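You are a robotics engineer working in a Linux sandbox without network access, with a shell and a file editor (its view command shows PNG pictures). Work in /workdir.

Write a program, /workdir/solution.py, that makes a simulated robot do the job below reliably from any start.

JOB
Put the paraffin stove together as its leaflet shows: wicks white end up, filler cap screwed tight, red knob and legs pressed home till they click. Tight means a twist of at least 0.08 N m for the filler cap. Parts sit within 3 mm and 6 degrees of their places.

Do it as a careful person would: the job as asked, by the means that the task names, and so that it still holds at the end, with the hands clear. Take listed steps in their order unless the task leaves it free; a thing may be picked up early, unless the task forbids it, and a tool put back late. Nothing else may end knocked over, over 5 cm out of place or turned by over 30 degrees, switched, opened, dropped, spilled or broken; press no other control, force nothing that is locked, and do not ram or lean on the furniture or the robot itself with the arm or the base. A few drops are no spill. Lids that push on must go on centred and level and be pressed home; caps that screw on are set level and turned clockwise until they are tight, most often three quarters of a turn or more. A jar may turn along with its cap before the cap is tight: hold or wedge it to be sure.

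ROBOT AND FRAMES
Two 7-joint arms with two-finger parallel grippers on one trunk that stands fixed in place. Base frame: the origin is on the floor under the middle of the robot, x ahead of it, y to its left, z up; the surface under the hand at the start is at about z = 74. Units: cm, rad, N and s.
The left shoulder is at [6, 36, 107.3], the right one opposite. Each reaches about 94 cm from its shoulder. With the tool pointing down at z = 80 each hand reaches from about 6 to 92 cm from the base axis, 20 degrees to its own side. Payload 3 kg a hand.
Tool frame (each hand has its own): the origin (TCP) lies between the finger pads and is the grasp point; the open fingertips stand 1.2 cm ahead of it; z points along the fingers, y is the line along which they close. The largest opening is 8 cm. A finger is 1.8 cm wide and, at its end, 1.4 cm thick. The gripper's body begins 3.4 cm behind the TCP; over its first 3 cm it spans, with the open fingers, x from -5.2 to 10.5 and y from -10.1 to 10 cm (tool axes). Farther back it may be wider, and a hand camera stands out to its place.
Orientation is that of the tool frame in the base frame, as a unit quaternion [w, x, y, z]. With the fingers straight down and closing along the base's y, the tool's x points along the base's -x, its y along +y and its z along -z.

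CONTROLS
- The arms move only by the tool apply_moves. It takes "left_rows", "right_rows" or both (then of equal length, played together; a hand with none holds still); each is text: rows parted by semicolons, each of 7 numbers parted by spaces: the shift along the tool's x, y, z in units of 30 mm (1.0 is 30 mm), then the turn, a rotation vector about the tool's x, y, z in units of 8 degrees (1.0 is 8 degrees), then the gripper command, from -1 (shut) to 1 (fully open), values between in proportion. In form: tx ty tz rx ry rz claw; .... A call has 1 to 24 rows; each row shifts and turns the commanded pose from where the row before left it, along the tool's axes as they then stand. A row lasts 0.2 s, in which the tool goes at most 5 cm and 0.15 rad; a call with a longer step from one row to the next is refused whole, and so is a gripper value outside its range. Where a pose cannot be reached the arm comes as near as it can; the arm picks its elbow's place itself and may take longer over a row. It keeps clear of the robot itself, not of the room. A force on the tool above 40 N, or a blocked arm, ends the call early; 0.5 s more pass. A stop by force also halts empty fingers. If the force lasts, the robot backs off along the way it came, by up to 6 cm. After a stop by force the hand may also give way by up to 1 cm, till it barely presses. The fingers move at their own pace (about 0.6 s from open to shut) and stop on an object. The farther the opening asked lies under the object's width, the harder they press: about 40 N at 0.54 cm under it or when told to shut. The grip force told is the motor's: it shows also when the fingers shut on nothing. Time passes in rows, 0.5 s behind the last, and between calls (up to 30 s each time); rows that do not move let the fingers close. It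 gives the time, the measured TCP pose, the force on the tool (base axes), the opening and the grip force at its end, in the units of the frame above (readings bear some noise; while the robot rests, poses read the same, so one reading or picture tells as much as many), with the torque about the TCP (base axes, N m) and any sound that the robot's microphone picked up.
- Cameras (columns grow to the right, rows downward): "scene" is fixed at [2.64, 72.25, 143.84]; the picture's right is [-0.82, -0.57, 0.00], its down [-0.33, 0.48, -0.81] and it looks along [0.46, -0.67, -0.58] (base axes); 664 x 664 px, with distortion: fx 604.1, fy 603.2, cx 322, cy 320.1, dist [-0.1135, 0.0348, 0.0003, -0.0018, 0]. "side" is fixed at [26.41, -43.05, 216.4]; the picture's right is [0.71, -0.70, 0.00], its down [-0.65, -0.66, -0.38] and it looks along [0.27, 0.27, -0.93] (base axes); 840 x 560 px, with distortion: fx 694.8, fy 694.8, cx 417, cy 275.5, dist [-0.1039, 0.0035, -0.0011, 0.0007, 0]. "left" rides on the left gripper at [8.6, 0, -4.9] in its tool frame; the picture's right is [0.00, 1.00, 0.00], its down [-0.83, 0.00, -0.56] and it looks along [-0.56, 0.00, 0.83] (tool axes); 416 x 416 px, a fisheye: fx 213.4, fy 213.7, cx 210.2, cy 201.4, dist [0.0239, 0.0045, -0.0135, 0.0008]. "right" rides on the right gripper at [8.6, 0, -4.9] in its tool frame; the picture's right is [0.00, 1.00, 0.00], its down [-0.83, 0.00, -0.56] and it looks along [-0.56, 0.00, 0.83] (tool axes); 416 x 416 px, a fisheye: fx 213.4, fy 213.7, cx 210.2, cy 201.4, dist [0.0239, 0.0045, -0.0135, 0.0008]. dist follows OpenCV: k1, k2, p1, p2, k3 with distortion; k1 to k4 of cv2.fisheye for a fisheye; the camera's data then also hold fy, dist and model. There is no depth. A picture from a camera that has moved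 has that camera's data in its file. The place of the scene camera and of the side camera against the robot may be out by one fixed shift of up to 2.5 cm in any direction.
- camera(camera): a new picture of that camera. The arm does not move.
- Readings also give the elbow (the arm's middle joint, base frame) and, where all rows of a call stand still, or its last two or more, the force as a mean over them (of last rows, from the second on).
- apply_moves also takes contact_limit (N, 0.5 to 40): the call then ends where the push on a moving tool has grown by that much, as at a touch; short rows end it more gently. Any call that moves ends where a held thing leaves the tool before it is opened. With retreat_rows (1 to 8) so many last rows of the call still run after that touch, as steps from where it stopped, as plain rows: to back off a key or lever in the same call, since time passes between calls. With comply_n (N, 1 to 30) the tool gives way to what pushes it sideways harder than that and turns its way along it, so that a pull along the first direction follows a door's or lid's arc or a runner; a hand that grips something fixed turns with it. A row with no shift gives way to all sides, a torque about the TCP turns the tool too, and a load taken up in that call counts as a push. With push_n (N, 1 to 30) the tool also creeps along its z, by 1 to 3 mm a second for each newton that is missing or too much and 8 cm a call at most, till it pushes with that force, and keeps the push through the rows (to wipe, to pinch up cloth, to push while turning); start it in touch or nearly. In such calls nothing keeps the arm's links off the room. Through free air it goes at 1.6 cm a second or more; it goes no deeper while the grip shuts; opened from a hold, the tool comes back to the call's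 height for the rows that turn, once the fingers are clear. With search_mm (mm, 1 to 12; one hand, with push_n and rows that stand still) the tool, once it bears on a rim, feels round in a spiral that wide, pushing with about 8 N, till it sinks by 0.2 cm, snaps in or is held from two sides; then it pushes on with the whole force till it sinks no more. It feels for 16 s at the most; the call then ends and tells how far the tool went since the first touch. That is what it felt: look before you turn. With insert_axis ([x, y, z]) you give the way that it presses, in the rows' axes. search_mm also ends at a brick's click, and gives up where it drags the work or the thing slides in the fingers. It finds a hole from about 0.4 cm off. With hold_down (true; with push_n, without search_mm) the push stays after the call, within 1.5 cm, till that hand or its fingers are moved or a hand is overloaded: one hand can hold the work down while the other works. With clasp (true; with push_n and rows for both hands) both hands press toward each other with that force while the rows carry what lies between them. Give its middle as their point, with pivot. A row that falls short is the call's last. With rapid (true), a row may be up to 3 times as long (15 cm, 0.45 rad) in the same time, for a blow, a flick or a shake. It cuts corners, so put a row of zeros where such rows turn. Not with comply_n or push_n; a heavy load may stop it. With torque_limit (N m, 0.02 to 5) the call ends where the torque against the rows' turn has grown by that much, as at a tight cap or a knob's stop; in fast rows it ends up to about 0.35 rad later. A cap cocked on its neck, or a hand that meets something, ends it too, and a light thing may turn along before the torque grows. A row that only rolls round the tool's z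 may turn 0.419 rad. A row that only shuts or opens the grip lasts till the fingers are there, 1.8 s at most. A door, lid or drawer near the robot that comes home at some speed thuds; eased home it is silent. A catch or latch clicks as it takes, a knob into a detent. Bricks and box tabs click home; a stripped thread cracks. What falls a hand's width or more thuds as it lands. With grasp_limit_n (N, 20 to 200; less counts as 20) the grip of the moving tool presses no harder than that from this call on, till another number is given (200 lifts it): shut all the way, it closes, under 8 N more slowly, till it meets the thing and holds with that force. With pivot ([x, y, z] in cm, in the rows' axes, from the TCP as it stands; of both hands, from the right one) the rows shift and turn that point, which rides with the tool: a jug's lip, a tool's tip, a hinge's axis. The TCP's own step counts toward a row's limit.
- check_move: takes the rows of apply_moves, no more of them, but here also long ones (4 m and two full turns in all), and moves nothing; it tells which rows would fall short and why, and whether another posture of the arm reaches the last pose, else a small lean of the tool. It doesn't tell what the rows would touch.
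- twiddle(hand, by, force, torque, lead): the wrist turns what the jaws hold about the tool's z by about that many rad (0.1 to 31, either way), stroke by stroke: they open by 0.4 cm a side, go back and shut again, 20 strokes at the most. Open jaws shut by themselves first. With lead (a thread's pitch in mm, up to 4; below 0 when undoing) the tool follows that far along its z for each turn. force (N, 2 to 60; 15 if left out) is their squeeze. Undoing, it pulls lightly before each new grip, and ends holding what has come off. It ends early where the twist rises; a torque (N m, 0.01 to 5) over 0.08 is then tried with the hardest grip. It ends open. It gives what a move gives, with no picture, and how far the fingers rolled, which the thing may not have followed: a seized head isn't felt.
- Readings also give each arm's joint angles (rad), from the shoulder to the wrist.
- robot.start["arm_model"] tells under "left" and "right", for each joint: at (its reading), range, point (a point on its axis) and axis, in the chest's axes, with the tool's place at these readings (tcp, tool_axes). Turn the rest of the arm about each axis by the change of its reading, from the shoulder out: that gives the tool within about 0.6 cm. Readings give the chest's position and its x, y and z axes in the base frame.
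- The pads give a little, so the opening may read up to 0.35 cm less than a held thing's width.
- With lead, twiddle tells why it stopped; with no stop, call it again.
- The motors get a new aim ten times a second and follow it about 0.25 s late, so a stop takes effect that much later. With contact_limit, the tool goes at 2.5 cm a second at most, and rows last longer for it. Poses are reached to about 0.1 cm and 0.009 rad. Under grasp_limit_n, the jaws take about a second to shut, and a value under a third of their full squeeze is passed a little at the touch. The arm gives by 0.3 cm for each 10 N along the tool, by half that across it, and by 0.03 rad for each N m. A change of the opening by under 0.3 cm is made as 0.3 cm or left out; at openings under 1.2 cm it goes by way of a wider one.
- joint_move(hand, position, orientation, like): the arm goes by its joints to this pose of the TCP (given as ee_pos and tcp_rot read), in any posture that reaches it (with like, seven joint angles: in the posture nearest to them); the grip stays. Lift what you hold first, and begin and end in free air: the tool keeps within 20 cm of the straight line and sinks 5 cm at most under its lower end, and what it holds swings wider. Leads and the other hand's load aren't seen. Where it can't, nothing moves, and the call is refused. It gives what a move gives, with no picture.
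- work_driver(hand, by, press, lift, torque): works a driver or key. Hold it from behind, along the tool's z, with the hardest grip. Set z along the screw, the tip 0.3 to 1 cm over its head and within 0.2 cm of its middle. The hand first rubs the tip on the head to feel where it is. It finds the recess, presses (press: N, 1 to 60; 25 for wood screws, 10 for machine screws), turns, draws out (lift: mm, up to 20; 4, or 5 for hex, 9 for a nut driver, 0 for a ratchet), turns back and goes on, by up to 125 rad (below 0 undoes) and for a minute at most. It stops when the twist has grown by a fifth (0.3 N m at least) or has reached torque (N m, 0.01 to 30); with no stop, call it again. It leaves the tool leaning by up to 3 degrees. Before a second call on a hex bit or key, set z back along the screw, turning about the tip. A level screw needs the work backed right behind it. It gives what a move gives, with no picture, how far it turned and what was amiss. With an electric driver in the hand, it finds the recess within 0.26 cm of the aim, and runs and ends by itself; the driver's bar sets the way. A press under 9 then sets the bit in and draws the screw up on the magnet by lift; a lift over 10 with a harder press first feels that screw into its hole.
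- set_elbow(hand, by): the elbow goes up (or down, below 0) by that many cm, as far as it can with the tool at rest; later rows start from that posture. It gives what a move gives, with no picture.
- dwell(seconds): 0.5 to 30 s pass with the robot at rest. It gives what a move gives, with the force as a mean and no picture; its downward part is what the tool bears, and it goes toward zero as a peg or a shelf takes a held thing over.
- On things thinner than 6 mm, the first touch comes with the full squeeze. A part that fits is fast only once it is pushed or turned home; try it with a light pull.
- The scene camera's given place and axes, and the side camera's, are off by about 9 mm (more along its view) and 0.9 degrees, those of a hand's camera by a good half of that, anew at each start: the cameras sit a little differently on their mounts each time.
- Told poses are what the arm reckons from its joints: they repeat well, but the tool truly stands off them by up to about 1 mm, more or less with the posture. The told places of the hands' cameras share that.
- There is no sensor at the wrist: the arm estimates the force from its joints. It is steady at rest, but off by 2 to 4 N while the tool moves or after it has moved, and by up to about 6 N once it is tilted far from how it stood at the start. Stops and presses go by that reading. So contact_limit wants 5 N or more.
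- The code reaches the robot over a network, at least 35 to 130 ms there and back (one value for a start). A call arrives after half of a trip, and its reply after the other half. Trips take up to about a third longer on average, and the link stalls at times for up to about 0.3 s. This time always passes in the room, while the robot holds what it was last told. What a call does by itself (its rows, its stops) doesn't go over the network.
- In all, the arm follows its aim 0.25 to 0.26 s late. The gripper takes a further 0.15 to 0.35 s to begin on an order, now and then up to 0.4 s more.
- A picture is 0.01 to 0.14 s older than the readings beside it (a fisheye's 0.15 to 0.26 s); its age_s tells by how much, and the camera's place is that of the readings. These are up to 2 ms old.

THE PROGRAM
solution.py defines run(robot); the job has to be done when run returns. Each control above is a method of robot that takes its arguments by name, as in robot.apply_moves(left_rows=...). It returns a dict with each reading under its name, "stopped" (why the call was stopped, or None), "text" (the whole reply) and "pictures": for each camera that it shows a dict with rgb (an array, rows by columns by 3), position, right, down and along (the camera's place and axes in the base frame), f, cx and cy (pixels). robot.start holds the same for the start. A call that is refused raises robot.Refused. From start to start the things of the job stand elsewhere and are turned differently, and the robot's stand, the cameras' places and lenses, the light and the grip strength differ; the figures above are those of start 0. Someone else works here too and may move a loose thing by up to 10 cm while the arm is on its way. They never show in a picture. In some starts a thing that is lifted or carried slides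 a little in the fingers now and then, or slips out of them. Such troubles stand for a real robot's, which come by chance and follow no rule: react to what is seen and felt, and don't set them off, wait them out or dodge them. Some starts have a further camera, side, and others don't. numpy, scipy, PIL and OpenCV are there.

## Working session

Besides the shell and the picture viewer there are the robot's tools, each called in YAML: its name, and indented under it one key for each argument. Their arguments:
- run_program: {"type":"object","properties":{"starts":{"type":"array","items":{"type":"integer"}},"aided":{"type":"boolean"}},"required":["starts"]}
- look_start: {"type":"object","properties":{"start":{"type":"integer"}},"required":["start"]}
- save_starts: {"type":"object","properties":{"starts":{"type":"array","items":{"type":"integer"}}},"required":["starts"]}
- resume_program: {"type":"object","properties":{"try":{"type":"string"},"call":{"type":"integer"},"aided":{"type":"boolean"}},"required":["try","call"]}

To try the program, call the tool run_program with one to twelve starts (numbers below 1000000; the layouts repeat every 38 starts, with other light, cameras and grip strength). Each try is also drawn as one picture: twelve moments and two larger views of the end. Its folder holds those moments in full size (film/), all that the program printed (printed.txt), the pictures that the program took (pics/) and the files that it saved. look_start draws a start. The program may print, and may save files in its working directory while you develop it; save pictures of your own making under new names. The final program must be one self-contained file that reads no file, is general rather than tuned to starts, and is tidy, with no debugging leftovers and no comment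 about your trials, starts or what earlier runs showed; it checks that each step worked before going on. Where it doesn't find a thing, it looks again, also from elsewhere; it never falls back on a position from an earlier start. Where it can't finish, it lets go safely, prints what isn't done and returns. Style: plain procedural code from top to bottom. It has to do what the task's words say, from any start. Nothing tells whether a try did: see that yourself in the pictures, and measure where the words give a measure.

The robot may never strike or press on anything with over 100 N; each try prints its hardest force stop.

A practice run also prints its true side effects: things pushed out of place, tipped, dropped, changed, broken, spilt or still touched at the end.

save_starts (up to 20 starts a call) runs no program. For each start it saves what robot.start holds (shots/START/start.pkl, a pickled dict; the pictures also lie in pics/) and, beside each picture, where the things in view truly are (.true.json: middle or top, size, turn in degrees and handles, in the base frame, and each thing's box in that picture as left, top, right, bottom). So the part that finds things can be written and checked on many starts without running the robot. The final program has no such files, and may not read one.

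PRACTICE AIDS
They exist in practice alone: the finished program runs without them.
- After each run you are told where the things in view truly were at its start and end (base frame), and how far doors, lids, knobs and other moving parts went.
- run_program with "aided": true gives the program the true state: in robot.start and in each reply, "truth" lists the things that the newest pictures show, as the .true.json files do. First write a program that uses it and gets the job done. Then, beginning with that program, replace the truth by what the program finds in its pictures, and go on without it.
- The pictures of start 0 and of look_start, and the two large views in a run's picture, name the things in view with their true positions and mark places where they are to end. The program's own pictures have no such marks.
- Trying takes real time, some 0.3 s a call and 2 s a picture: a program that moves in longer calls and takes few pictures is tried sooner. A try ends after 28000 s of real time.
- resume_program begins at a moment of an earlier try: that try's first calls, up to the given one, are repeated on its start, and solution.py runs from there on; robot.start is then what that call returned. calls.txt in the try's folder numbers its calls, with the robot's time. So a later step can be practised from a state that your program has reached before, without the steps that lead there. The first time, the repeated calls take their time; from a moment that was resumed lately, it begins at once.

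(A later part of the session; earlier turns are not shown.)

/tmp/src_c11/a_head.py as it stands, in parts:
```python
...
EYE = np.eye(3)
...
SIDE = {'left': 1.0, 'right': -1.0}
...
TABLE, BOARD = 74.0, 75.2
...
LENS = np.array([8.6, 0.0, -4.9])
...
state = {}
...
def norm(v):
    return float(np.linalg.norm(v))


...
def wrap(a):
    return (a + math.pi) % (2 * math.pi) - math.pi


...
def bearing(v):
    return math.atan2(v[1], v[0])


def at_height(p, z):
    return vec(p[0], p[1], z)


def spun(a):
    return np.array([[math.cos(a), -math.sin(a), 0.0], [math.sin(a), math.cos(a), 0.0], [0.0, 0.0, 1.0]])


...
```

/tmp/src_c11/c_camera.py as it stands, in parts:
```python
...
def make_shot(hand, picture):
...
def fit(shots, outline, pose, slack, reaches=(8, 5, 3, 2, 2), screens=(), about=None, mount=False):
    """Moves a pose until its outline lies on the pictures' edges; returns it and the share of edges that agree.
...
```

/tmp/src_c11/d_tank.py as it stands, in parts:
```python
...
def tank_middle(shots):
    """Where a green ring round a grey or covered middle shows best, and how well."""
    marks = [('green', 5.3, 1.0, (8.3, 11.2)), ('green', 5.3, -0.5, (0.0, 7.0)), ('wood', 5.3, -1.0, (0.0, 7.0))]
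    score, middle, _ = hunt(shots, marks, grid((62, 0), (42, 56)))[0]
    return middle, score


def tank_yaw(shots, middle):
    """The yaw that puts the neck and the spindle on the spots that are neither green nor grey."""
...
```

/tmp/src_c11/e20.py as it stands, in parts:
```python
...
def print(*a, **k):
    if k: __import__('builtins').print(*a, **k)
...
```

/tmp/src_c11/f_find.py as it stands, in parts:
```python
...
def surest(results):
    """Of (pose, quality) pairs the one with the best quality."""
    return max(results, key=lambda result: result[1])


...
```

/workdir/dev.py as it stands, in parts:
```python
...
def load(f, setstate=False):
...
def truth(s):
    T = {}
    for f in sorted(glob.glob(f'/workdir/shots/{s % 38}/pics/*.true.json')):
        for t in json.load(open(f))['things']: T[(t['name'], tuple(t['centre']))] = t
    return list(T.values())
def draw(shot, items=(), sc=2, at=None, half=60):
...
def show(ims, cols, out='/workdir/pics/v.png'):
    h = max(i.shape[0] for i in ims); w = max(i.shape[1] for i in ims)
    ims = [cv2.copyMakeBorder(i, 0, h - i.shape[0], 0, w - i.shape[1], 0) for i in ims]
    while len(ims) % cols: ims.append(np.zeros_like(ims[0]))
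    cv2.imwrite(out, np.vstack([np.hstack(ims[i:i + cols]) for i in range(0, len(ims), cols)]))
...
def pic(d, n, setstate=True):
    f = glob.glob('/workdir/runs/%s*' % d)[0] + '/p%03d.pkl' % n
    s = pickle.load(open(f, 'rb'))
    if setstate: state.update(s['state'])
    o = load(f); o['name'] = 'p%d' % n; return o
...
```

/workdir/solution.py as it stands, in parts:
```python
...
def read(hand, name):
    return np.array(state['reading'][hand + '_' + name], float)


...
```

```bash
cd /workdir; ls runs/060_start2054/pics | grep png | head -60 | tr '\n' ' '; sed -n 290,536p src/j_work.py
```

```text
000_left.png 000_right.png 000_scene.png 000_side.png 005_left.png 007_left.png 010_left.png 012_left.png 016_left.png 023_right.png 026_right.png 028_right.png 031_right.png 034_right.png 037_right.png 039_right.png 042_right.png 044_right.png 047_right.png 053_left.png 056_left.png 058_left.png 061_left.png 063_left.png 068_left.png 072_left.png 076_left.png 082_left.png 091_left.png 094_left.png 106_left.png 110_left.png 121_left.png 125_left.png 136_left.png 139_left.png 148_left.png 152_left.png 155_left.png 158_left.png 163_left.png 164_left.png 167_left.png 170_left.png 174_left.png 184_right.png 191_right.png 195_right.png 197_right.png 199_right.png 201_right.png 205_right.png 207_right.png 209_right.png 212_right.png 216_right.png 223_right.png 226_right.png 230_right.png 232_right.png     pose, quality = max(fits, key=lambda result: result[1] - 0.1 * norm(result[0][0] - home[0]))
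    note('NOTE stray', pose[0] - home[0], round(tilt_of(pose), 3), [round(q, 2) for _, q in fits])
    return pose if quality > 0.42 else None


def check_home(hand, item, height):
    inspect(hand, item, height)
    if item not in state['done']:
        raise Trouble('the %s does not sit in its place' % item[0])


def look_on_stove(item):
    """A part that has slipped or has not gone home may be on the stove; returns its pose if it has to be taken again."""
    name, hand = item[0], nearer_hand(seat_of(item))
    state['loose'][name] = [pose for pose in state['loose'][name] if not is_on_stove(pose)]
    state['done'].add(item)
    view(hand, over_seat(item, easy_yaw(hand, seat_of(item)) + 1.0))
    pose = inspect(hand, item, PARTS[name]['seat'])
    if pose:
        state['loose'][name] = [pose] + state['loose'][name][:missing(name) - 1]
    return pose


def put_on(hand, item, put):
    """Sets the held part into its guide; where it does not go in, it is lined up anew and tried a little aside."""
    state['tried'].append(put)
    for attempt, aside in enumerate((0.0, 0.0, 0.5, -0.5)):
        put = line_up(hand, item, put, attempt > 0)
        if insert(hand, item, put, aside):
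            return
        move(hand, raised(tool(hand), 3.0), step=0.5)
    raise Trouble('the %s does not go into its place' % item[0])


def screw(hand, pose):
    """Turns the cap stroke by stroke until it is tight; one that binds at once is cocked and is turned back."""
    for _ in range(32):
        reply = call('twiddle', hand=hand, by=STROKE, force=15, torque=0.13, lead=2)
        state['turned'] += float(reply['fingers rolled'])
        note_if(reply['stopped'], 'screw', round(state['turned'], 1), reply['stopped'], tool(hand)[0] - pose[0])
        if 'rose to the torque' in str(reply['stopped']):
            if state['turned'] > 4.0:
                state['jaws'][hand] = float(read(hand, 'opening'))
                return
            call('twiddle', hand=hand, by=-state['turned'] - 0.3, force=30, lead=-2)
            state['turned'] = 0.0
            jaws(hand, open_gap('filler cap'))
        state['jaws'][hand] = float(read(hand, 'opening'))
        move(hand, (at_height(pose[0], tool(hand)[0][2]), pose[1]), contact_limit=15)
    raise Trouble('the filler cap does not get tight')


def tighten(item, attempt):
    """Screws the cap down that sits on the neck."""
    name, solids = item[0], room()
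    ways = [(cost + height + 0.5 * (hand != state['hand']), hand, pose) for hand in SIDE for height in (1.8, 2.0, 2.2, 2.5)
            for cost, pose in ways_to_hold(hand, name, home_of(item), grip_of((0, 0), height, 0.0, 0.0), open_gap(name), solids,
                                           (0.0, STROKE / 2, STROKE))]
    if not ways:
        raise Trouble('the filler cap is out of reach')
    _, hand, pose = min(ways, key=lambda way: way[0])
    note('PLAN', ('tighten', 0), hand, 'lean 0', pose[0] - seat_of(item))
    grip = compose(inverse(state['tank']), pose)
    if not refit_tank(round_tank(hand, state['tank'][0], 13.0, attempt)):
        find_tank_again(hand)
    pose = compose(state['tank'], grip)
    state['tried'].append(pose)
    jaws(hand, open_gap(name))
    go(hand, raised(pose, 3.0))
    lower(hand, pose, 0.5, 12)
    grasp(hand, name)
    screw(hand, pose)
    let_go(hand)
    check_home(hand, item, PARTS[name]['home'])


def draw_tank_near():
    """Slides the tank a little towards the robot, by a leg socket, if its neck is beyond the reach of both hands."""
    neck = on_tank(NECK)
    hand = nearer_hand(neck + vec(0.0, 3.0, 0.0))
    if min(norm((neck - shoulder(each))[:2]) for each in SIDE) < 79.2:
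        return
    inward = at_height(shoulder(hand) - neck, 0.0)
    way = np.clip(4.5, norm(inward) - 79.0, norm(inward) - 78.0) * unit(inward)
    socket = max((on_tank(place) for place in SOCKETS), key=lambda point: point @ way)
    yaw = bearing(socket - state['tank'][0])
    pose = at_height(socket, BOARD + 6.8), upright(easy_yaw(hand, socket) + wrap(2 * (yaw - easy_yaw(hand, socket))) / 2)
    use(hand)
    jaws(hand, 3.8)
    go(hand, raised(pose, 3.0))
    lower(hand, pose, 0.4, 12)
    jaws(hand, 0.0)
    note('NOTE socket', read(hand, 'opening'))
    move(hand, (pose[0] + way, pose[1]), step=0.3, contact_limit=25)
    let_go(hand)
    state['tank'] = state['tank'][0] + way, state['tank'][1]
    find_tank_again(hand)


# ---------------------------------------------------------------- the job

def choose(item, source):
    """A plan for the part, and the pose in which it will rest on the board if it cannot go to the stove at once."""
    name = item[0]
    direct = not (name in SQUAT and tilt_of(source) > 0.1)
    plan = direct and workable(name, source, plans(name, source, home_of(item), True), PARTS[name]['hover'])
    options = [(plan, None)] * bool(plan)
    if not plan or name in SQUAT and plan[0] > 4.0:
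        options += plan_rest(item, source)
    return min(options, key=lambda option: option[0][0] + 1.5 * bool(option[1]), default=(None, None))


def bring_on(item, source):
    """Takes a part to its place on the stove or to a rest on the way there."""
    name = item[0]
    plan, resting = choose(item, source)
    if not plan:
        return draw_clear(name, source)
    tell_plan(item if resting is None else ('rest', resting[0]), source, plan)
    _, hand, _, grip_pose, put = plan
    take(hand, name, source, grip_pose)
    state['heard'] = ''
    off = source[0] - seat_of(item)
    if name not in CLICKING or norm(off[:2]) > 0.4 or off[2] > PARTS[name]['caught']:
        move(hand, raised(tool(hand), 3.0), step=0.6)
        if resting:
            return put_down(hand, put, resting)
        put_on(hand, item, put)
    if name in CLICKING:
        click_home(hand, item)
    let_go(hand)
    check_home(hand, item, PARTS[name]['seat'])


def put_back(hand, attempt):
    """Sets the held part down where it came from or, failing that, on a free place as it rested there."""
    name, inside = state['held']
    resting = state['taken from']
    touch(hand, raised(tool(hand), 2.5), 0.5, 16)
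    if attempt:
        spot = free_spots(name, resting)[attempt - 1]
        turned = spun(yaw_and_lean(hand, tool(hand))[0] - yaw_and_lean(hand, compose(resting, inverse(inside)))[0])
        resting = lying_pose(name, spot, bearing(turned @ resting[1][:, 2])) if tilt_of(resting) > 1.0 else (spot, turned)
    put_down(hand, compose(resting, inverse(inside)), resting)


def recover():
    """Gets the working hand empty and clear."""
    hand = state['hand']
    for attempt in range(4):
        if state['held'] and is_holding(hand):
            try_to(put_back, hand, attempt)
    if state['held']:
        state['loose'][state['held'][0]].append(state['taken from'])
    for _ in range(3):
        if try_to(let_go, hand):
            return
        p, R = tool(hand)
        away = unit(at_height(p - shoulder(OTHER[hand]), 0.0)) + unit(at_height(shoulder(hand) - p, 0.0)) / 2
        try_to(touch, hand, (p + 4.0 * away + 2.0 * UP, R), 0.5, 10)


def try_to(step, *arguments):
    """Tells whether a step that the work can do without has worked."""
    try:
        step(*arguments)
    except MISHAPS as trouble:
        print('Passing over:', trouble)
        return False
    return True


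def insist(step, *arguments, attempts):
    """Tries a step until it works; the step is told how often it has failed."""
    for attempt in range(attempts):
        try:
            return step(*arguments, attempt)
        except MISHAPS as trouble:
            print('Trying again:', trouble)
            note('TROUBLE', arguments, trouble, brief())
            recover()
    raise Trouble('too many tries have failed')


def get_to_know(hand, attempt):
    pictures = state['robot'].start['pictures']
    middle = state['tank'][0] if 'tank' in state else tank_middle([make_shot(each, pictures[each]) for each in SIDE])[0]
    calibrate(hand, middle)


def prepare(attempt):
    survey()
    if any(len(state['loose'][name]) < missing(name) for name in PARTS):
        survey()
    draw_tank_near()


def assemble(item, attempt):
    """Gets one part home; after a failure it first looks where things are now."""
    stray = attempt and look_on_stove(item)
    if attempt and not stray and item not in state['done']:
        survey()
        if 'colour' in PARTS[item[0]]:
            search_stove(item[0])
    for _ in range(6):
        if item in state['done']:
            state['tried'], state['held high'] = [], set()
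            return
        bring_on(item, stray or locate(item[0], attempt))
        stray = None
    raise Trouble('the %s cannot be brought to the stove' % item[0])


def turn_in_order(item):
    """The kinds of part come as in the leaflet; of one kind, the places that the right hand gets at best come last."""
    return list(PARTS).index(item[0]), seat_of(item) @ flat(-1.75)


def begin(robot):
    state.update({
        'robot': robot, 'reading': robot.start, 'heard': '', 'hand': 'left', 'held high': set(),
        'jaws': {hand: 8.0 for hand in SIDE}, 'mount': {hand: np.zeros(6) for hand in SIDE},
        'balance': {hand: np.ones(3, np.float32) for hand in SIDE},
        'loose': {name: [] for name in PARTS}, 'racks': [], 'surveys': 0,
        'held': None, 'taken from': None, 'width': 0.0, 'tried': [], 'done': set(), 'fast': set(), 'turned': 0.0})


def run(robot):
    begin(robot)
    to_do = [(name, k) for name in PARTS for k in range(len(PARTS[name]['places']))]
    try:
        for hand in SIDE:
            insist(get_to_know, hand, attempts=3)
        insist(prepare, attempts=3)
        to_do.sort(key=turn_in_order)
        while to_do:
            insist(assemble, to_do[0], attempts=6)
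            if to_do[0][0] == 'filler cap':
                insist(tighten, to_do[0], attempts=3)
            to_do.pop(0)
    except Trouble as trouble:
        print('Stopped:', trouble)
    for hand in (state['hand'], OTHER[state['hand']]):
        try_to(park, hand)
    print('Not done: ' + ', '.join(name for name, _ in to_do) if to_do else 'The stove is put together.')
```

```bash
cd /workdir; cat > /tmp/m.py <<'E'
import cv2, numpy as np, sys
d=sys.argv[1]; ns=sys.argv[2:]
import glob
ims=[]
for n in ns:
    f=glob.glob('/workdir/runs/%s/pics/%03d_*.png'%(d,int(n)))[0]
    im=cv2.imread(f)[:340,40:376].copy(); cv2.putText(im,f.split('/')[-1],(4,14),0,0.5,(0,255,255),1); ims.append(im)
while len(ims)%4: ims.append(ims[0]*0)
cv2.imwrite('/workdir/pics/v.png',np.vstack([np.hstack(ims[i:i+4]) for i in range(0,len(ims),4)]))
E
python3 /tmp/m.py 060_start2054 68 72 76 82 91 94 106 110 121 125 136 139 148 152 155 158
```

```text
(no output)
```

View /workdir/pics/v.png

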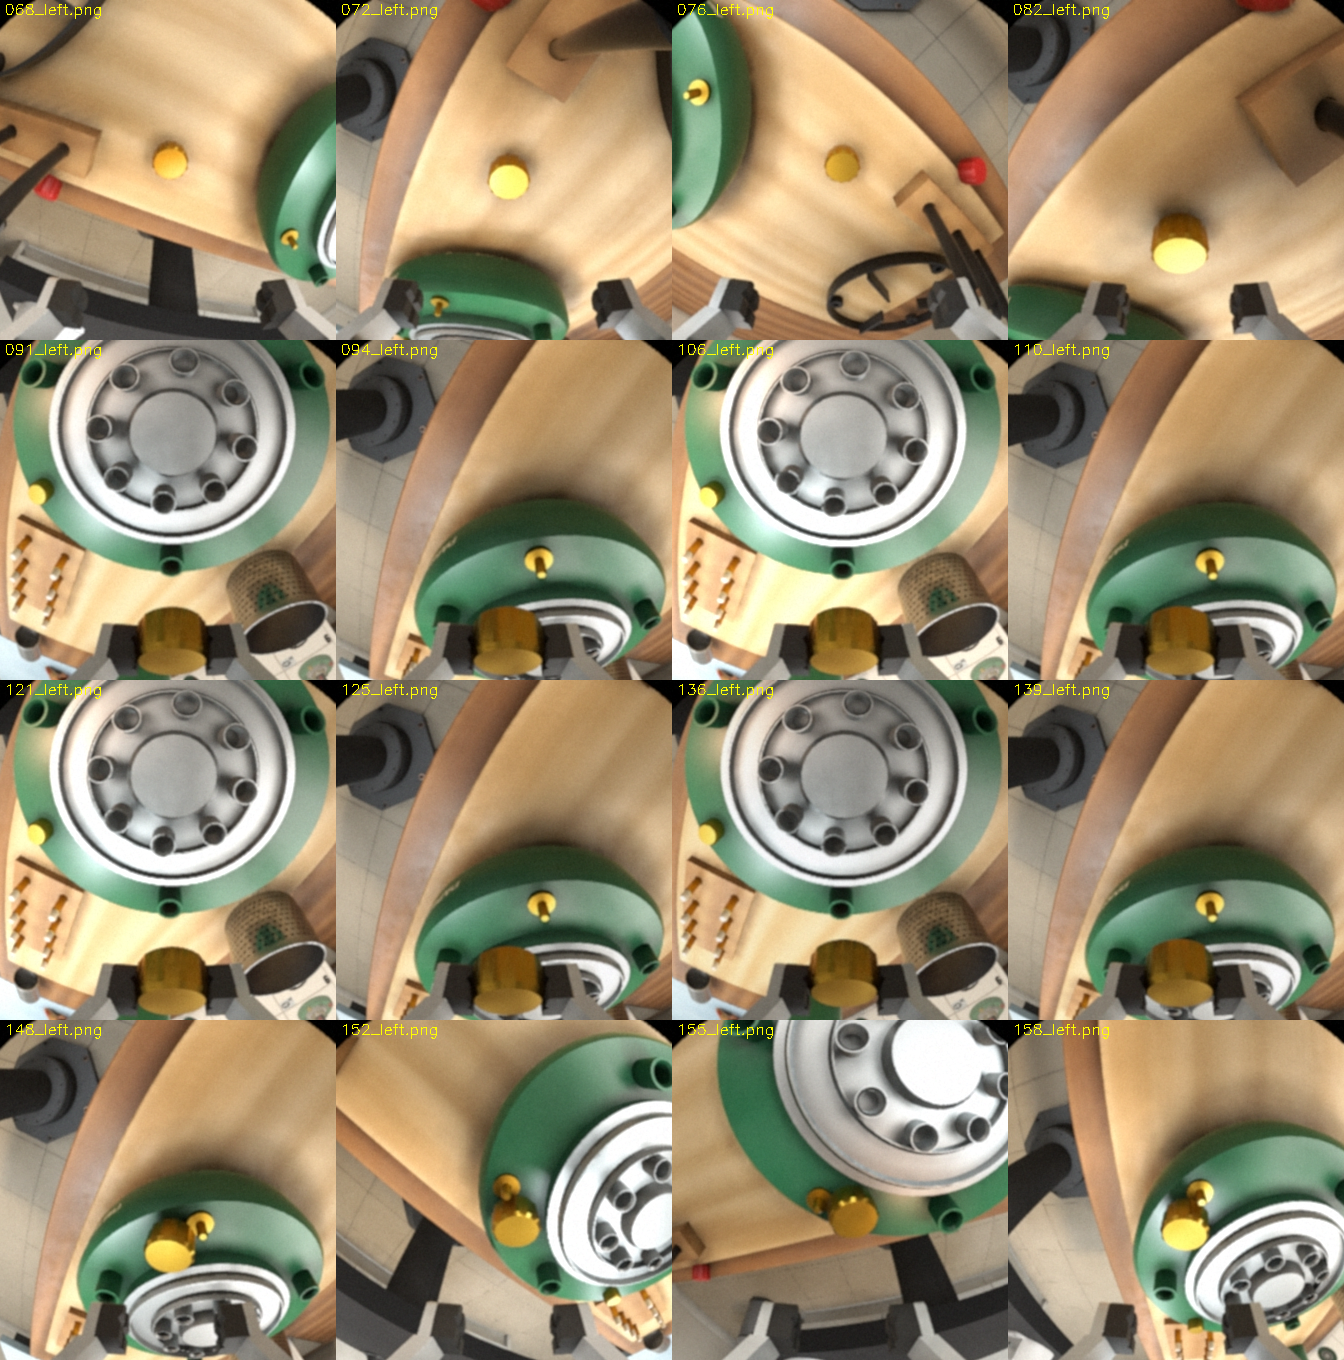

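```bash
cd /workdir; cat src/d_tank.py; grep -n "NECK\|SPINDLE\|SOCKETS =\|TUBES =" src/a_head.py; ./build.sh dbg
```

```text
# ---------------------------------------------------------------- the tank, the board and the leaflet

def tank_silhouette(eye):
    """Where the lines of sight graze the tank's rounded upper or lower edge."""
    middles, tangents, normals = circle(UP * 4.38, 10.85, 90)
    for upper in (True, False):
        out, up = ((eye - middles) * normals).sum(1), eye[2] - middles[:, 2]
        slope = np.arctan2(up, out) - np.arccos(1.0 / np.maximum(np.hypot(out, up), 1.0))
        middles[upper & (slope < 0), 2] = 1.27
    normals = normals * np.cos(slope)[:, None] + UP * np.sin(slope)[:, None]
    return middles + normals, tangents, normals


def tank_outline(eye):
    done = state['done']
    curves = [('green', 1, *tank_silhouette(eye))]
    if ('heat shield', 0) not in done:
        curves.append(('green', -1, *circle(UP * 6.32, 7.67, 70)))
    for k, tube in enumerate(TUBES):
        if ('wick', k) not in done and ('inner sleeve', 0) not in done:
            curves.append(('light', 'line', *circle(polar(tube), 0.70, 12)))
    for k, socket in enumerate(SOCKETS):
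        if ('leg', k) not in done:
            curves.append(('light', 'line', *circle(polar(socket), 0.845, 20)))
    if ('filler cap', 0) not in done:
        curves.append(('light', 1, *circle(polar(NECK), 0.76, 16)))
    if ('red knob', 0) not in done:
        curves.append(('green', -1, *circle(polar(SPINDLE) - UP * 1.4, 0.85, 16)))
    for name, k in done if ('inner sleeve', 0) in done else ():
        if name in ('filler cap', 'red knob', 'leg'):
            foot = at_height(polar(PARTS[name]['places'][k]), PARTS[name].get('home', PARTS[name]['seat']))
            curves += [(*curve[:2], curve[2] + foot, *curve[3:]) for curve in outline_of(name, on_wood=True)(eye - foot)]
    return curves


def tank_middle(shots):
    """Where a green ring round a grey or covered middle shows best, and how well."""
    marks = [('green', 5.3, 1.0, (8.3, 11.2)), ('green', 5.3, -0.5, (0.0, 7.0)), ('wood', 5.3, -1.0, (0.0, 7.0))]
    score, middle, _ = hunt(shots, marks, grid((62, 0), (42, 56)))[0]
    return middle, score


def tank_yaw(shots, middle):
    """The yaw that puts the neck and the spindle on the spots that are neither green nor grey."""
    ring = circle(at_height(middle, BOARD + 5.7), 1.0, 360)[2]
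    profile = np.zeros(360)
    for shot in shots:
        spots = ramp(tint(shot, 'green'), 0.05, -0.05) * np.maximum(ramp(tint(shot, 'brass'), 0.0, 0.3), layer(shot, 'red'))
        for radius in (9.8, 10.2, 10.6):
            profile += sample(spots * shot['clear'], project(shot, at_height(middle, BOARD + 5.7) + radius * ring))
    profile = sum(np.roll(profile, k) for k in range(-4, 5))
    score = np.sqrt(np.roll(profile, -int(NECK[1]))) + np.sqrt(np.roll(profile, -int(SPINDLE[1])))
    return math.radians(np.argmax(score) + 0.5)


def white_balance(shots, middle):
    """The gains that give the board round the tank its usual colour."""
    ring = circle(middle, 15.0, 120)[0]
    colours = np.concatenate([sample(shot['rgb'] * (layer(shot, 'wood') * shot['clear'] > 0.9)[..., None],
                                     project(shot, ring)) for shot in shots])
    colours = colours[(colours[:, 0] > 60) & (colours[:, 0] < 250)]
    lightest = colours[colours[:, 1] / colours[:, 0] >= np.median(colours[:, 1] / colours[:, 0])]
    return np.float32(WOOD / np.median(lightest / lightest.sum(1, keepdims=True), 0))


def board_outline(eye):
    curves = []
    for k in range(4):
        normal, along = flat(k * math.pi / 2), flat((k + 1) * math.pi / 2)
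        middle, half = normal * BOARD_HALF[k % 2], 0.95 * along * BOARD_HALF[1 - k % 2]
        curves.append(stroke(middle - half, middle + half, normal, int(norm(half))))
    edge = joined(curves)
    return [('light', 1, *only(edge, ~facing(eye, edge)))]


def find_board(shots):
    a, b = BOARD_HALF
    bands = [((a - 2, a, -b, b), (a, a + 2, -b, b)), ((-a, 2 - a, -b, b), (-a - 2, -a, -b, b)),
             ((-a, a, b - 2, b), (-a, a, b, b + 2)), ((-a, a, -b, 2 - b), (-a, a, -b - 2, -b))]
    marks = [('light', 0.0, weight, shape) for band in bands for weight, shape in zip((1.0, -1.0), band)]
    points = grid(state['tank'][0], (32, 66))
    under_tank = (np.abs(points - state['tank'][0])[..., :2] < [10, 18]).all(-1)
    _, middle, yaw = hunt(shots, marks, points, np.radians(np.arange(-10, 11, 1.0)), under_tank)[0]
    p, R = fit(shots, board_outline, (at_height(middle, BOARD), spun(yaw)), [1, 1, 0.001, 1e-4, 1e-4, 0.02])[0]
    return at_height(p, BOARD), spun(bearing(R[:, 0]))


def find_leaflet(shots):
    """The middle of the leaflet's foot and the way it leans."""
    points = grid(state['tank'][0] + vec(20, -20, 0), (30, 55))
    marks = [('pale', TABLE - BOARD, 1.0, (0, 2, -20, 20)), ('wood', TABLE - BOARD, 1.0, (-2, 0, -20, 20)),
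             ('wood', TABLE - BOARD, -1.0, (0, 2, -20, 20)), ('wood', TABLE - BOARD, 0.3, (0, 2, 22, 26))]
    behind_board = ((points - state['board'][0]) @ state['board'][1])[..., 0] > BOARD_HALF[0]
    _, foot, yaw = hunt(shots, marks, points, np.radians(np.arange(-15, 16, 2.0)), behind_board)[0]
    return at_height(foot, TABLE), spun(yaw)


def view_pose(target, yaw, ahead, above, lean=(0.0, 0.0)):
    """A pose from which the target lies so far towards the camera's side of the fingers and so far beyond them."""
    R = upright(yaw) @ turn([*lean, 0.0])
    return target - R[:, 0] * ahead - R[:, 2] * above, R


27:NECK = (10.2, -40.0, 6.4)
28:SPINDLE = (10.2, -140.0, 6.8)
29:TUBES = [(3.9, 22.5 + 45.0 * k, 7.8) for k in range(8)]
30:SOCKETS = [(9.2, 30.0 + 120.0 * k, 7.2) for k in range(3)]
```

run_program:
  starts: [2054]
  aided: true

```text
start 2054: the program ran to its end; ended at 908 s after 418 calls; force stops 1, the hardest at 40 N; side effects: none; picture: runs/061_start2054/film.png
truly, at the start (base frame, cm): stove tank middle [60.4, 6.3, 79.1], turned -90.0 degrees; wick middle [51.5, -11.3, 77.5], turned -90.0 degrees; wick middle [51.6, -15.3, 77.5], turned -90.0 degrees; wick middle [51.6, -19.3, 77.5], turned -90.0 degrees; wick middle [51.6, -23.3, 77.5], turned -90.0 degrees; wick middle [56.5, -11.3, 77.5], turned -90.0 degrees; wick middle [56.6, -15.3, 77.5], turned -90.0 degrees; wick middle [56.6, -19.3, 77.5], turned -90.0 degrees; heat shield middle [75.7, -33.7, 79.8], turned -55.0 degrees; wick middle [56.6, -23.3, 77.5], turned -90.0 degrees; inner flame sleeve middle [53.2, -41.9, 76.8], turned -174.0 degrees; outer flame sleeve middle [80.4, -3.1, 79.3], turned -9.0 degrees; pan support middle [66.0, 46.0, 76.6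], turned -80.0 degrees; stove leg middle [51.7, 39.7, 81.5], turned -90.0 degrees; stove leg middle [51.7, 34.2, 81.5], turned -90.0 degrees; filler cap middle [53.9, 25.4, 76.1], turned -70.0 degrees
truly, at the end (base frame, cm): stove tank middle [60.6, 6.4, 79.1], turned -91.0 degrees; wick middle [51.5, -11.3, 77.5], turned -90.0 degrees; wick middle [51.6, -15.3, 77.5], turned -90.0 degrees; wick middle [51.6, -19.3, 77.5], turned -90.0 degrees; wick middle [51.6, -23.3, 77.5], turned -90.0 degrees; wick middle [56.5, -11.3, 77.5], turned -90.0 degrees; wick middle [56.6, -15.3, 77.5], turned -90.0 degrees; wick middle [56.6, -19.3, 77.5], turned -90.0 degrees; heat shield middle [75.7, -33.7, 79.8], turned -55.0 degrees; wick middle [56.6, -23.3, 77.5], turned -90.0 degrees; inner flame sleeve middle [53.2, -41.9, 76.8], turned -174.0 degrees; outer flame sleeve middle [80.4, -3.1, 79.3], turned -9.0 degrees; pan support middle [66.0, 46.0, 76.6], turned -80.0 degrees; stove leg middle [51.7, 39.7, 81.5], turned -90.0 degrees; stove leg middle [51.7, 34.2, 81.5], turned -90.0 degrees; filler cap middle [52.1, 13.2, 81.3], turned 18.0 degrees
Trying again: the filler cap does not go into its place
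Trying again: the filler cap does not sit in its place
Trying again: no filler cap was found
Stopped: too many tries have failed
Not done: filler cap, red knob, wick, wick, wick, wick, wick, wick, wick, wick, inner sleeve, outer sleeve, heat shield, leg, leg, leg, pan support
```

```bash
cd /workdir; cp /tmp/final_060.py solution.py; head -50 runs/061_start2054/log.txt | cut -c1-200; cat > /tmp/v2.py <<'E'
exec(open('/workdir/dev.py').read())
ims=[]
for n in range(1,11):
    s=pic('061_start2054',n)
    ims.append(draw(s,sc=0.9))
show(ims,4)
E
python3 /tmp/v2.py
```

```text
   4 p0 unwind [-0.68 -0.72  0.01  2.34  0.01  1.52 -0.67] [ 31.94 -56.01 122.03] None None
  23 p5 tank [60.42  6.26 75.2 ] -1.563 0.81
  29 p5 unwind [-0.68 -0.72  0.02  2.34  0.01  1.52 -0.67] [ 31.93  56.06 122.02] None None
  32 p5 unwind [ 0.59 -0.35  0.02  2.11  0.01  1.38  0.6 ] [ 42.9  -10.17 119.98] None None
  51 p10 tank [60.46  6.24 75.19] -3.133 0.59
  74 p15 unwind [-0.68 -0.73  0.02  2.35  0.01  1.52 -0.67] [ 31.97 -55.99 121.95] None None
  76 p15 unwind [ 0.28 -0.35  0.01  2.11  0.    1.38  0.29] [ 49.05  22.88 119.96] None None
  93 p20 tank [60.41  6.19 75.2 ] shift [-0.05 -0.05  0.01] -0.0004 0.62
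  93 p20 stock filler cap [53.8, 25.34, 75.2] t0.00 q0.65 s0.65;
  93 p20 stock red knob [46.53, 35.68, 74.72] t0.59 q0.68 s0.93;
  93 p20 stock wick [56.58, -15.32, 75.2] t0.00 q0.65 s1.02; [53.65, 24.41, 75.2] t0.00 q0.12 s0.55;
  93 p20 stock inner sleeve [82.37, -36.47, 74.87] t0.36 q0.28 s0.55; [52.73, -37.66, 76.82] t1.57 q0.51 s0.29;
  93 p20 stock outer sleeve [80.35, -3.11, 75.22] t0.00 q0.89 s0.55;
  93 p20 stock heat shield [75.33, -33.21, 75.32] t0.14 q0.66 s0.70;
  93 p20 stock leg [51.67, 34.2, 75.2] t0.00 q0.73 s1.86; [82.31, -7.62, 74.0] t0.00 q0.25 s1.16;
  93 p20 stock pan support [66.0, 46.0, 75.19] t0.00 q0.78 s0.56;
  93 p20 checkpoint 0
 125 p23 stock filler cap [53.9, 25.42, 75.2] t0.00 q0.50 s0.91;
 125 p23 PLAN ('filler cap', 0) left cost 0.82 src [53.9  25.42 75.2 ] tilt 0.00 grip [0.   0.   1.45] lean 0.00 yaws -0.81 -1.04 stretch 41.5 43.5
 138 p24 pick filler cap [53.89 25.44 75.2 ] shift [-0.01  0.02 -0.  ] 0.91
 144 p24 grip 2.87
 156 p26 held [ 0.04  0.   -0.03] [-0.   -0.03 -0.  ] 0.93
 156 p26 tank [60.43  6.3  75.22] shift [0.02 0.1  0.02] 0.0005 0.55
 161 p26   spy over [([52.6, 12.8, 83.1], 1)] thought [52.58 12.81 83.08] [([60.4, 6.3, 79.1], -90.0)]
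 162 p26 touch [ 0.01 -0.    1.01]
 164 p26 search {} [ 0.02 -0.    1.  ] 
 176 p26 search {'search_mm': 4} [-0.74 -0.55  0.98] the left tool went since the first touch: [-0.75, -0.54, -0.02]
 187 p28 held [-0.01  0.   -0.02] [-0.   -0.01  0.  ] 0.97
 187 p28 tank [60.53  6.37 75.21] shift [ 0.1   0.07 -0.01] 6.2691 0.52
 192 p28   spy over [([52.7, 13.0, 83.0], 2)] thought [52.76 12.96 82.97] [([60.5, 6.3, 79.1], -90.0)]
 193 p28 touch [ 0.01 -0.01  1.04]
 195 p28 search {} [ 0.02 -0.02  1.03] 
 203 p28 search {'search_mm': 4} [-0.94  0.27  1.04] the left tool went since the first touch: [-0.91, 0.28, 0.02]
 214 p30 held [0.   0.   0.03] [ 0. -0.  0.] 0.91
 214 p30 tank [60.53  6.37 75.21] shift [-0.  0. -0.] -0.001 0.53
 219 p30   spy over [([52.5, 13.4, 83.0], 2)] thought [52.51 13.37 83.01] [([60.5, 6.4, 79.1], -90.0)]
 221 p30 touch [ 0.   -0.04  1.03]
 223 p30 search {} [ 0.   -0.05  1.02] 
 230 p30 search {'search_mm': 4} [-0.8   0.39  1.01] the left tool went since the first touch: [-0.78, 0.45, 0.02]
 241 p32 held [-0.01  0.    0.03] [ 0. -0.  0.] 0.54
 241 p32 tank [60.54  6.41 75.2 ] shift [ 0.01  0.04 -0.01] -0.004 0.54
 246 p32   spy over [([53.0, 12.7, 82.7], 3)] thought [53.04 12.63 83.  ] [([60.5, 6.4, 79.1], -91.0)]
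 247 p32 touch [ 0.02 -0.    0.95]
 249 p32 search {} [ 0.02 -0.    0.93] 
 253 p32 search {'search_mm': 4} [0.12 0.23 0.96] the left tool went since the first touch: [0.1, 0.24, 0.02] | stops so far: 1, the hardest at 40 N
 256 p32 TROUBLE (('filler cap', 0),) the filler cap does not go into its place stops so far: 1, the hardest at 40 N
 269 p32 down [ 0.09 -0.    0.31]
 284 p35 tank [60.56  6.45 75.26] shift [0.02 0.04 0.05] -0.0069 0.54
 284 p35 home [-0.03  0.11  0.08] 0.004 0.17 0.0
 284 p35   spy end [([53.9, 25.5, 76.1], 0)] thought  [([60.6, 6.4, 79.1], -91.0)]
```

View /workdir/pics/v.png

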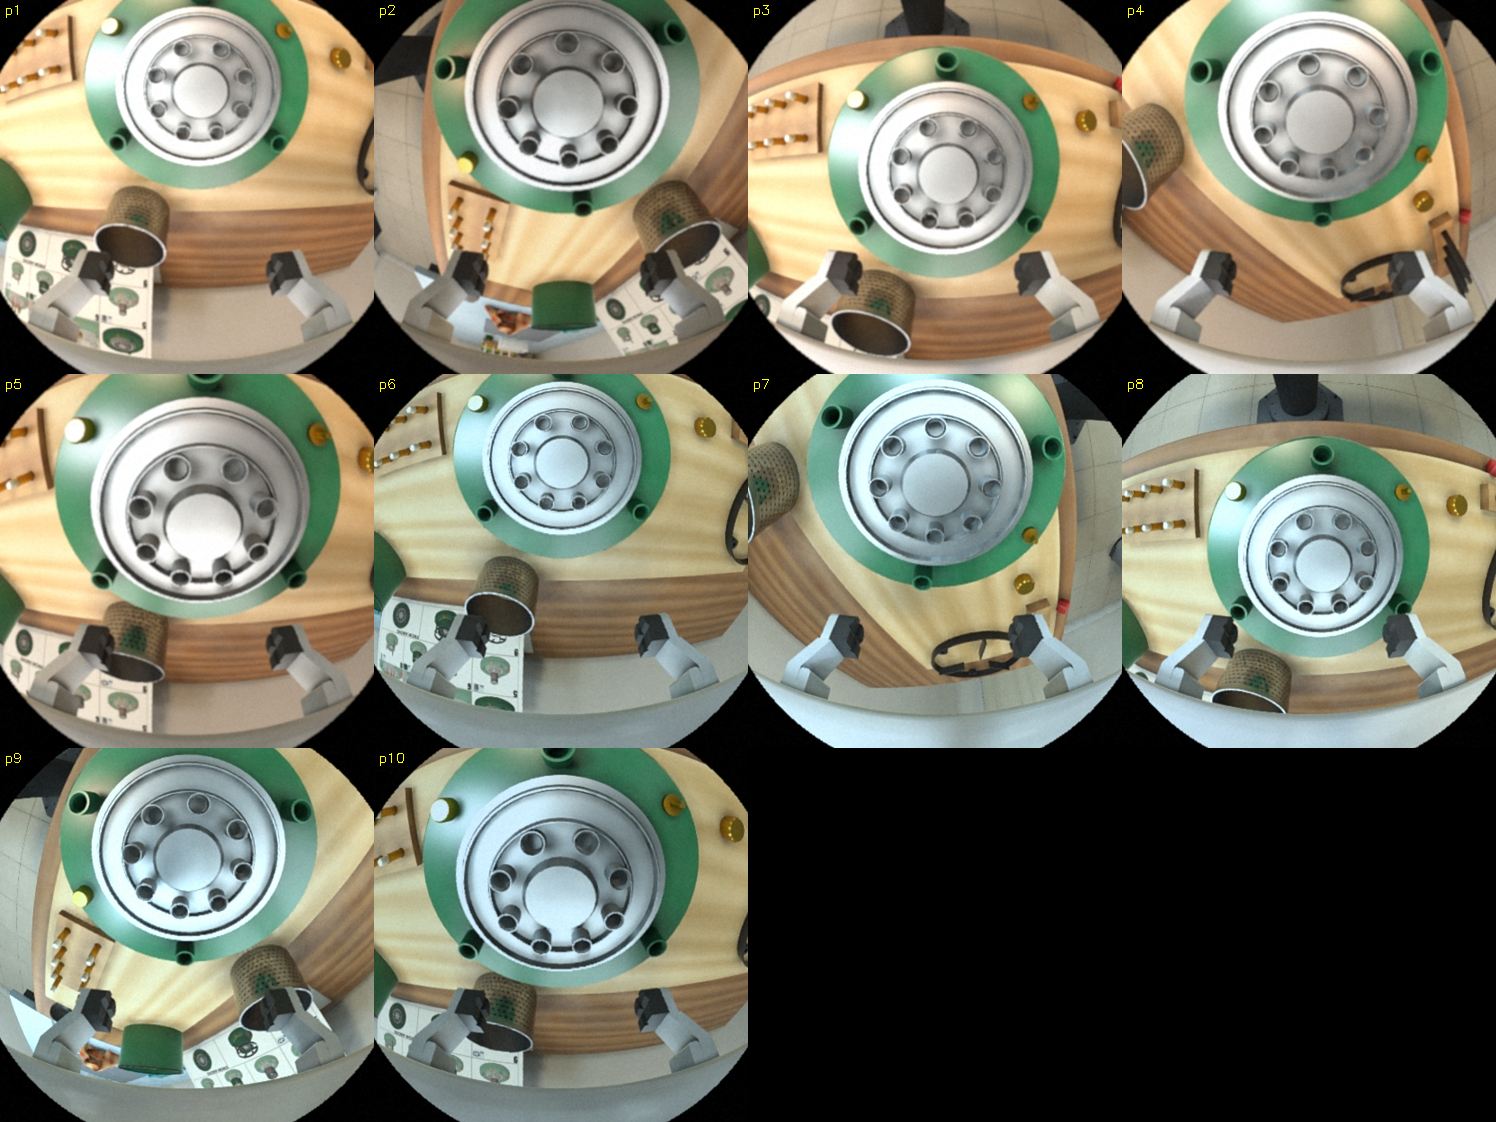

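```bash
cd /workdir; sed -n 140,273p src/c_camera.py; cat runs/060_start2054/pics/005_left.json; grep -n "^LENS\|^DOWN\|^EYE" src/a_head.py; nproc
```

```text
        found.append((float(best[i, j]), points[i, j], headings[scores[:, i, j].argmax()]))
        best[np.linalg.norm(points - points[i, j], axis=-1) < apart] = -9.0
    return found


# ---------------------------------------------------------------- fitting outlines to pictures
# An outline is a list of curves in a part's own frame: (tint, kind, points, tangents, outward normals).
# The kind is +1 where the tint is higher inside, -1 where it is lower and 'line' for a thin bright line.
# The tint 'any' takes every change of colour for an edge.

def circle(middle, radius, count):
    a = (np.arange(count) + 0.5) * 2 * math.pi / max(count, 1)
    normals = np.stack([np.cos(a), np.sin(a), 0 * a], 1)
    return middle + radius * normals, np.cross(UP, normals), normals


def stroke(start, end, normal, count):
    return np.linspace(start, end, count), np.tile(unit(end - start), (count, 1)), np.tile(normal, (count, 1))


def joined(curves):
    return tuple(np.concatenate(column) for column in zip(*curves))


def only(curve, keep):
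    return tuple(array[keep] for array in curve)


def facing(eye, curve):
    return ((eye - curve[0]) * curve[2]).sum(1) > 0


def cylinder(eye, radius, low, high, count, ends=(True, True), sides=8):
    """The silhouette of a cylinder round the z axis."""
    pieces = []
    for z, sign, wanted in ((low, -1, ends[0]), (high, 1, ends[1])):
        points, tangents, normals = rim = circle(UP * z, radius, count)
        keep = (facing(eye, rim) != ((eye[2] - z) * sign > 0)) & wanted
        pieces.append((points[keep], tangents[keep], normals[keep] + sign * UP))
    distance = math.hypot(eye[0], eye[1])
    for side in (-1, 1) if distance > 1.1 * radius else ():
        normal = flat(bearing(eye) + side * math.acos(radius / distance))
        inset = (high - low) / sides / 2
        pieces.append(stroke(radius * normal + UP * (low + inset), radius * normal + UP * (high - inset), normal, sides))
    return joined(pieces)


def behind(eye, points, foot, axis, radius, length):
    """Which points a cylinder hides from the eye."""
    start = eye - foot
    ways = points - eye
    h0, dh = start @ axis, ways @ axis + 1e-9
    a, b = start - h0 * axis, ways - np.outer(dh, axis)
    ends = np.sort(np.stack([-h0 / dh, (length - h0) / dh]), 0)
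    low, high = np.maximum(ends[0], 0.0), np.minimum(ends[1], 0.985)
    t = np.clip(-(b @ a) / ((b * b).sum(1) + 1e-9), low, np.maximum(low, high))
    return (low < high) & (np.linalg.norm(a + t[:, None] * b, axis=1) < radius)


def edges(shot, outline, pose, reach, screens):
    """Looks across the outline for edges: the points, the pixels they move per cm, the gaps and their weights."""
    p, R = pose
    eye = camera(shot)[0]
    steps = np.arange(-reach - 2, reach + 2.01, 0.5)
    found = [(np.zeros((0, 3)), np.zeros((0, 3)), np.zeros(0), np.zeros(0))]
    for name, kind, points, tangents, normals in outline((eye - p) @ R):
        points = p + points @ R.T
        pixels = project(shot, points)
        keep = sample(shot['clear'], pixels) > 0.99
        for screen in shot.get('screens', screens):
            keep &= ~behind(eye, points, *screen)
        if not keep.any():
            continue
        points, pixels, tangents, normals = points[keep], pixels[keep], tangents[keep] @ R.T, normals[keep] @ R.T
        rates = (project(shot, points[:, None] + 0.01 * np.eye(3)) - pixels[:, None]) / 0.01
        along = np.einsum('ni,nij->nj', tangents, rates)
        across = np.stack([along[:, 1], -along[:, 0]], 1) / (np.linalg.norm(along, axis=1)[:, None] + 1e-9)
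        across *= np.where(np.einsum('ni,nij,nj->n', normals, rates, across) < 0, -1.0, 1.0)[:, None]
        zoom = np.maximum(1.0, 15.0 / np.linalg.norm(points - eye, axis=1))[:, None]
        line = pixels[:, None] + steps[:, None] * (across * zoom)[:, None]
        colours = sample(shot['rgb'], line)
        colours = colours / (colours.sum(2).mean(1) + 60.0)[:, None, None]
        if name == 'any':
            fall = colours[:, 2:-6] - colours[:, 6:-2]
            response = np.abs(fall.sum(2)) / 2 + 3 * np.abs(fall - fall.mean(2, keepdims=True)).sum(2)
        elif kind == 'line':
            response = (2 * colours[:, 4:-4] - colours[:, :-8] - colours[:, 8:]) @ TINTS[name]
        else:
            response = (colours[:, 2:-6] - colours[:, 6:-2]) @ TINTS[name] * kind
        response = response * (sample(shot['clear'], line[:, 4:-4]) > 0.99)
        offsets = steps[4:-4]
        best = np.clip((response * np.exp(-0.7 * (offsets / reach) ** 2)).argmax(1), 1, len(offsets) - 2)
        a, b, c = (response[np.arange(len(best)), best + k] for k in (-1, 0, 1))
        gaps = offsets[best] + 0.25 * np.clip((c - a) / np.maximum(2 * b - a - c, 1e-6), -2, 2)
        weights = ramp(b, 0.02, 0.12) * (b > np.maximum(a, c) - 0.1 * b)
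        found.append((points, np.einsum('nij,nj->ni', rates, across / zoom), gaps, weights))
    return joined(found)


def fit(shots, outline, pose, slack, reaches=(8, 5, 3, 2, 2), screens=(), about=None, mount=False):
    """Moves a pose until its outline lies on the pictures' edges; returns it and the share of edges that agree.

    slack tells how far the pose may be off, in shift and in turn, along and about the frame given as about.
    With mount the camera's seat on the hand is fitted too.
    """
    p, R = pose
    pivot, frame = about or (p, np.eye(3))
    hand = shots[0]['hand']
    slack = np.r_[slack, [0.7] * 3 + [0.012] * 3] if mount else np.array(slack, float)
    moved = np.r_[np.zeros(6), state['mount'][hand]][:len(slack)]
    for reach in reaches:
        blocks = []
        for shot in shots:
            points, rates, gaps, weights = edges(shot, outline, (p, R), reach, screens)
            eye, axes = camera(shot)
            J = np.hstack([rates @ frame, np.cross(points - pivot, rates) @ frame,
                           -rates @ axes, -np.cross(points - eye, rates) @ axes])
            blocks.append((J[:, :len(slack)], gaps, weights))
        J, gaps, weights = joined(blocks)
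        if len(gaps) < 8:
            return (p, R), 0.0
        change = np.zeros(len(slack))
        for scale in (reach, reach / 2, reach / 3, reach / 4, reach / 4):
            w = weights / (1 + ((gaps - J @ change) / scale) ** 2) ** 2 / max(1.0, reach / 2)
            change = np.linalg.solve(J.T @ (J * w[:, None]) + np.diag(slack ** -2.0),
                                     J.T @ (w * gaps) - moved / slack ** 2)
        shift, twist, moved = frame @ change[:3], turn(frame @ change[3:6]), moved + change
        p, R, pivot = pivot + twist @ (p - pivot) + shift, twist @ R, pivot + shift
        if mount:
            state['mount'][hand] = moved[6:]
    whole = sum(len(curve[2]) for shot in shots for curve in outline((camera(shot)[0] - p) @ R))
    return (p, R), float(np.sum(weights * (np.abs(gaps - J @ change) < 0.9)) / max(len(gaps), 0.3 * whole))


{"position": [57.86, 5.45, 100.02], "right": [-0.0033, 1.0, -0.0026], "down": [0.8271, 0.0041, 0.562], "along": [0.562, -0.0003, -0.8271], "f": 213.4, "cx": 210.2, "cy": 201.4, "fy": 213.7, "dist": [0.0239, 0.0045, -0.0135, 0.0008], "model": "fisheye", "age_s": 0.223}11:EYE = np.eye(3)
12:DOWN = np.diag([-1.0, 1.0, -1.0])
18:LENS = np.array([8.6, 0.0, -4.9])
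2
```

```bash
cd /workdir; grep -n "def surest" -A4 src/*.py; grep -n "tank_yaw" src/*.py; cat > /tmp/yaw1.py <<'E'
exec(open('/workdir/dev.py').read())
import os
def cal_shots(d,hand):
    fs=sorted(f for f in glob.glob(d+'/pics/*_%s.png'%hand) if not os.path.basename(f).startswith('000'))
    fs=sorted(fs,key=lambda f:int(os.path.basename(f).split('_')[0]))[:5]
    shots=[]
    for f in fs:
        j=json.load(open(f[:-4]+'.json')); j['rgb']=cv2.imread(f)[:,:,::-1].copy()
        A=np.array([j['right'],j['down'],j['along']]).T
        C=np.array([[0,1,0],[-0.8271,0,-0.562],[-0.562,0,0.8271]]).T
        R=Rotation.from_matrix(A@C.T)
        q=R.as_quat(); p=np.array(j['position'])-R.as_matrix()@LENS
        state['reading']={hand+'_tcp_rot':[q[3],*q[:3]],hand+'_ee_pos':p,hand+'_opening':8.0}
        s=make_shot(hand,j); s['raw']=j['rgb']; s['name']=os.path.basename(f); shots.append(s)
    return shots
def true_tank(start):
    t=[t for t in truth(start) if t['name']=='stove tank'][0]; return np.array(t['centre']), math.radians(t['yaw'])
if __name__=='__main__':
  part=int(sys.argv[1])
  ds=sorted(sum((glob.glob('/workdir/runs/%s_*'%r) for r in ('060','058','056','055','049')),[]),reverse=True)
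  for d in ds[part::2]:
    st=int(d.split('start')[1]); c,y=true_tank(st)
    for hand in SIDE:
        state['mount'][hand]=np.zeros(6); state['done']=set()
        shots=cal_shots(d,hand)
        t0=time.time()
        middle,_=tank_middle(shots)
        old=tank_yaw(shots,middle)
        pose,q0=fit(shots,tank_outline,(at_height(middle,BOARD),EYE),[2,2,0.02,1e-3,1e-3,0.1],(16,12,8,6,4,3),mount=True)
        fits=[fit(shots,tank_outline,(pose[0],spun(yaw)),[0.1,0.1,0.02,1e-3,1e-3,0.05],(6,3)) for yaw in np.radians(np.arange(0,360,6))]
        best=surest(fits); by=bearing(best[0][1][:,0])
        second=max(q for p,q in fits if abs(wrap(bearing(p[1][:,0])-by))>0.2)
        pose,q=fit(shots,tank_outline,best[0],[2,2,0.02,1e-3,1e-3,0.1],(8,6,4,3,2,2,2),mount=True)
        print(st,hand,'old %.0f new %.1f pos %.2f q0 %.2f best %.2f second %.2f final %.2f t %.1f'%(math.degrees(wrap(old-y)),math.degrees(wrap(bearing(pose[1][:,0])-y)),norm((pose[0]-c)[:2]),q0,best[1],second,q,time.time()-t0),flush=True)
E
(OMP_NUM_THREADS=1 timeout 550 python3 /tmp/yaw1.py 0 > /tmp/y0.txt & OMP_NUM_THREADS=1 timeout 550 python3 /tmp/yaw1.py 1 > /tmp/y1.txt; wait); cat /tmp/y0.txt /tmp/y1.txt | wc -l; cat /tmp/y0.txt /tmp/y1.txt | awk '{m=$12-$14; print m, $0}' | sort -n | head -14; echo; cat /tmp/y0.txt /tmp/y1.txt | awk '$4>5||$4<-5||$6>2||$6<-2||$8>0.4'
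```

```text
src/f_find.py:78:def surest(results):
src/f_find.py-79-    """Of (pose, quality) pairs the one with the best quality."""
src/f_find.py-80-    return max(results, key=lambda result: result[1])
src/f_find.py-81-
src/f_find.py-82-
src/d_tank.py:43:def tank_yaw(shots, middle):
src/e3.py:28:    c, sc = tank_middle(cal[:1]); yaw = tank_yaw(cal[:1], c)
src/i_look.py:19:    guess = at_height(middle, BOARD), spun(tank_yaw(shots, middle))
120
0.15 2019 right old 2 new 0.4 pos 0.16 q0 0.63 best 0.80 second 0.65 final 0.80 t 4.3
0.16 1007 right old 1 new 0.3 pos 0.08 q0 0.66 best 0.84 second 0.68 final 0.84 t 4.1
0.16 2004 left old 2 new 0.4 pos 0.04 q0 0.64 best 0.83 second 0.67 final 0.83 t 4.2
0.16 2025 left old 1 new 0.0 pos 0.12 q0 0.63 best 0.82 second 0.66 final 0.82 t 4.1
0.16 2078 left old 5 new 0.6 pos 0.03 q0 0.65 best 0.84 second 0.68 final 0.85 t 4.5
0.17 1005 right old -0 new -0.1 pos 0.06 q0 0.59 best 0.78 second 0.61 final 0.79 t 4.5
0.17 1010 left old -0 new -0.7 pos 0.08 q0 0.65 best 0.85 second 0.68 final 0.85 t 4.3
0.17 1010 right old -0 new -0.5 pos 0.05 q0 0.61 best 0.79 second 0.62 final 0.79 t 4.4
0.17 2002 right old 1 new 0.2 pos 0.02 q0 0.63 best 0.82 second 0.65 final 0.82 t 4.2
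0.17 2005 left old 0 new -0.1 pos 0.08 q0 0.65 best 0.85 second 0.68 final 0.85 t 3.9
0.17 2015 left old -1 new 0.5 pos 0.07 q0 0.62 best 0.82 second 0.65 final 0.82 t 4.4
0.17 2018 left old 1 new 0.4 pos 0.16 q0 0.65 best 0.85 second 0.68 final 0.85 t 4.5
0.17 2022 right old -2 new -0.2 pos 0.06 q0 0.58 best 0.77 second 0.60 final 0.77 t 4.4
0.17 2026 left old -0 new -0.3 pos 0.16 q0 0.64 best 0.84 second 0.67 final 0.84 t 4.0

2054 right old -97 new 0.4 pos 0.08 q0 0.59 best 0.79 second 0.61 final 0.80 t 4.7
2031 right old 105 new -0.1 pos 0.08 q0 0.60 best 0.79 second 0.62 final 0.79 t 4.3
```

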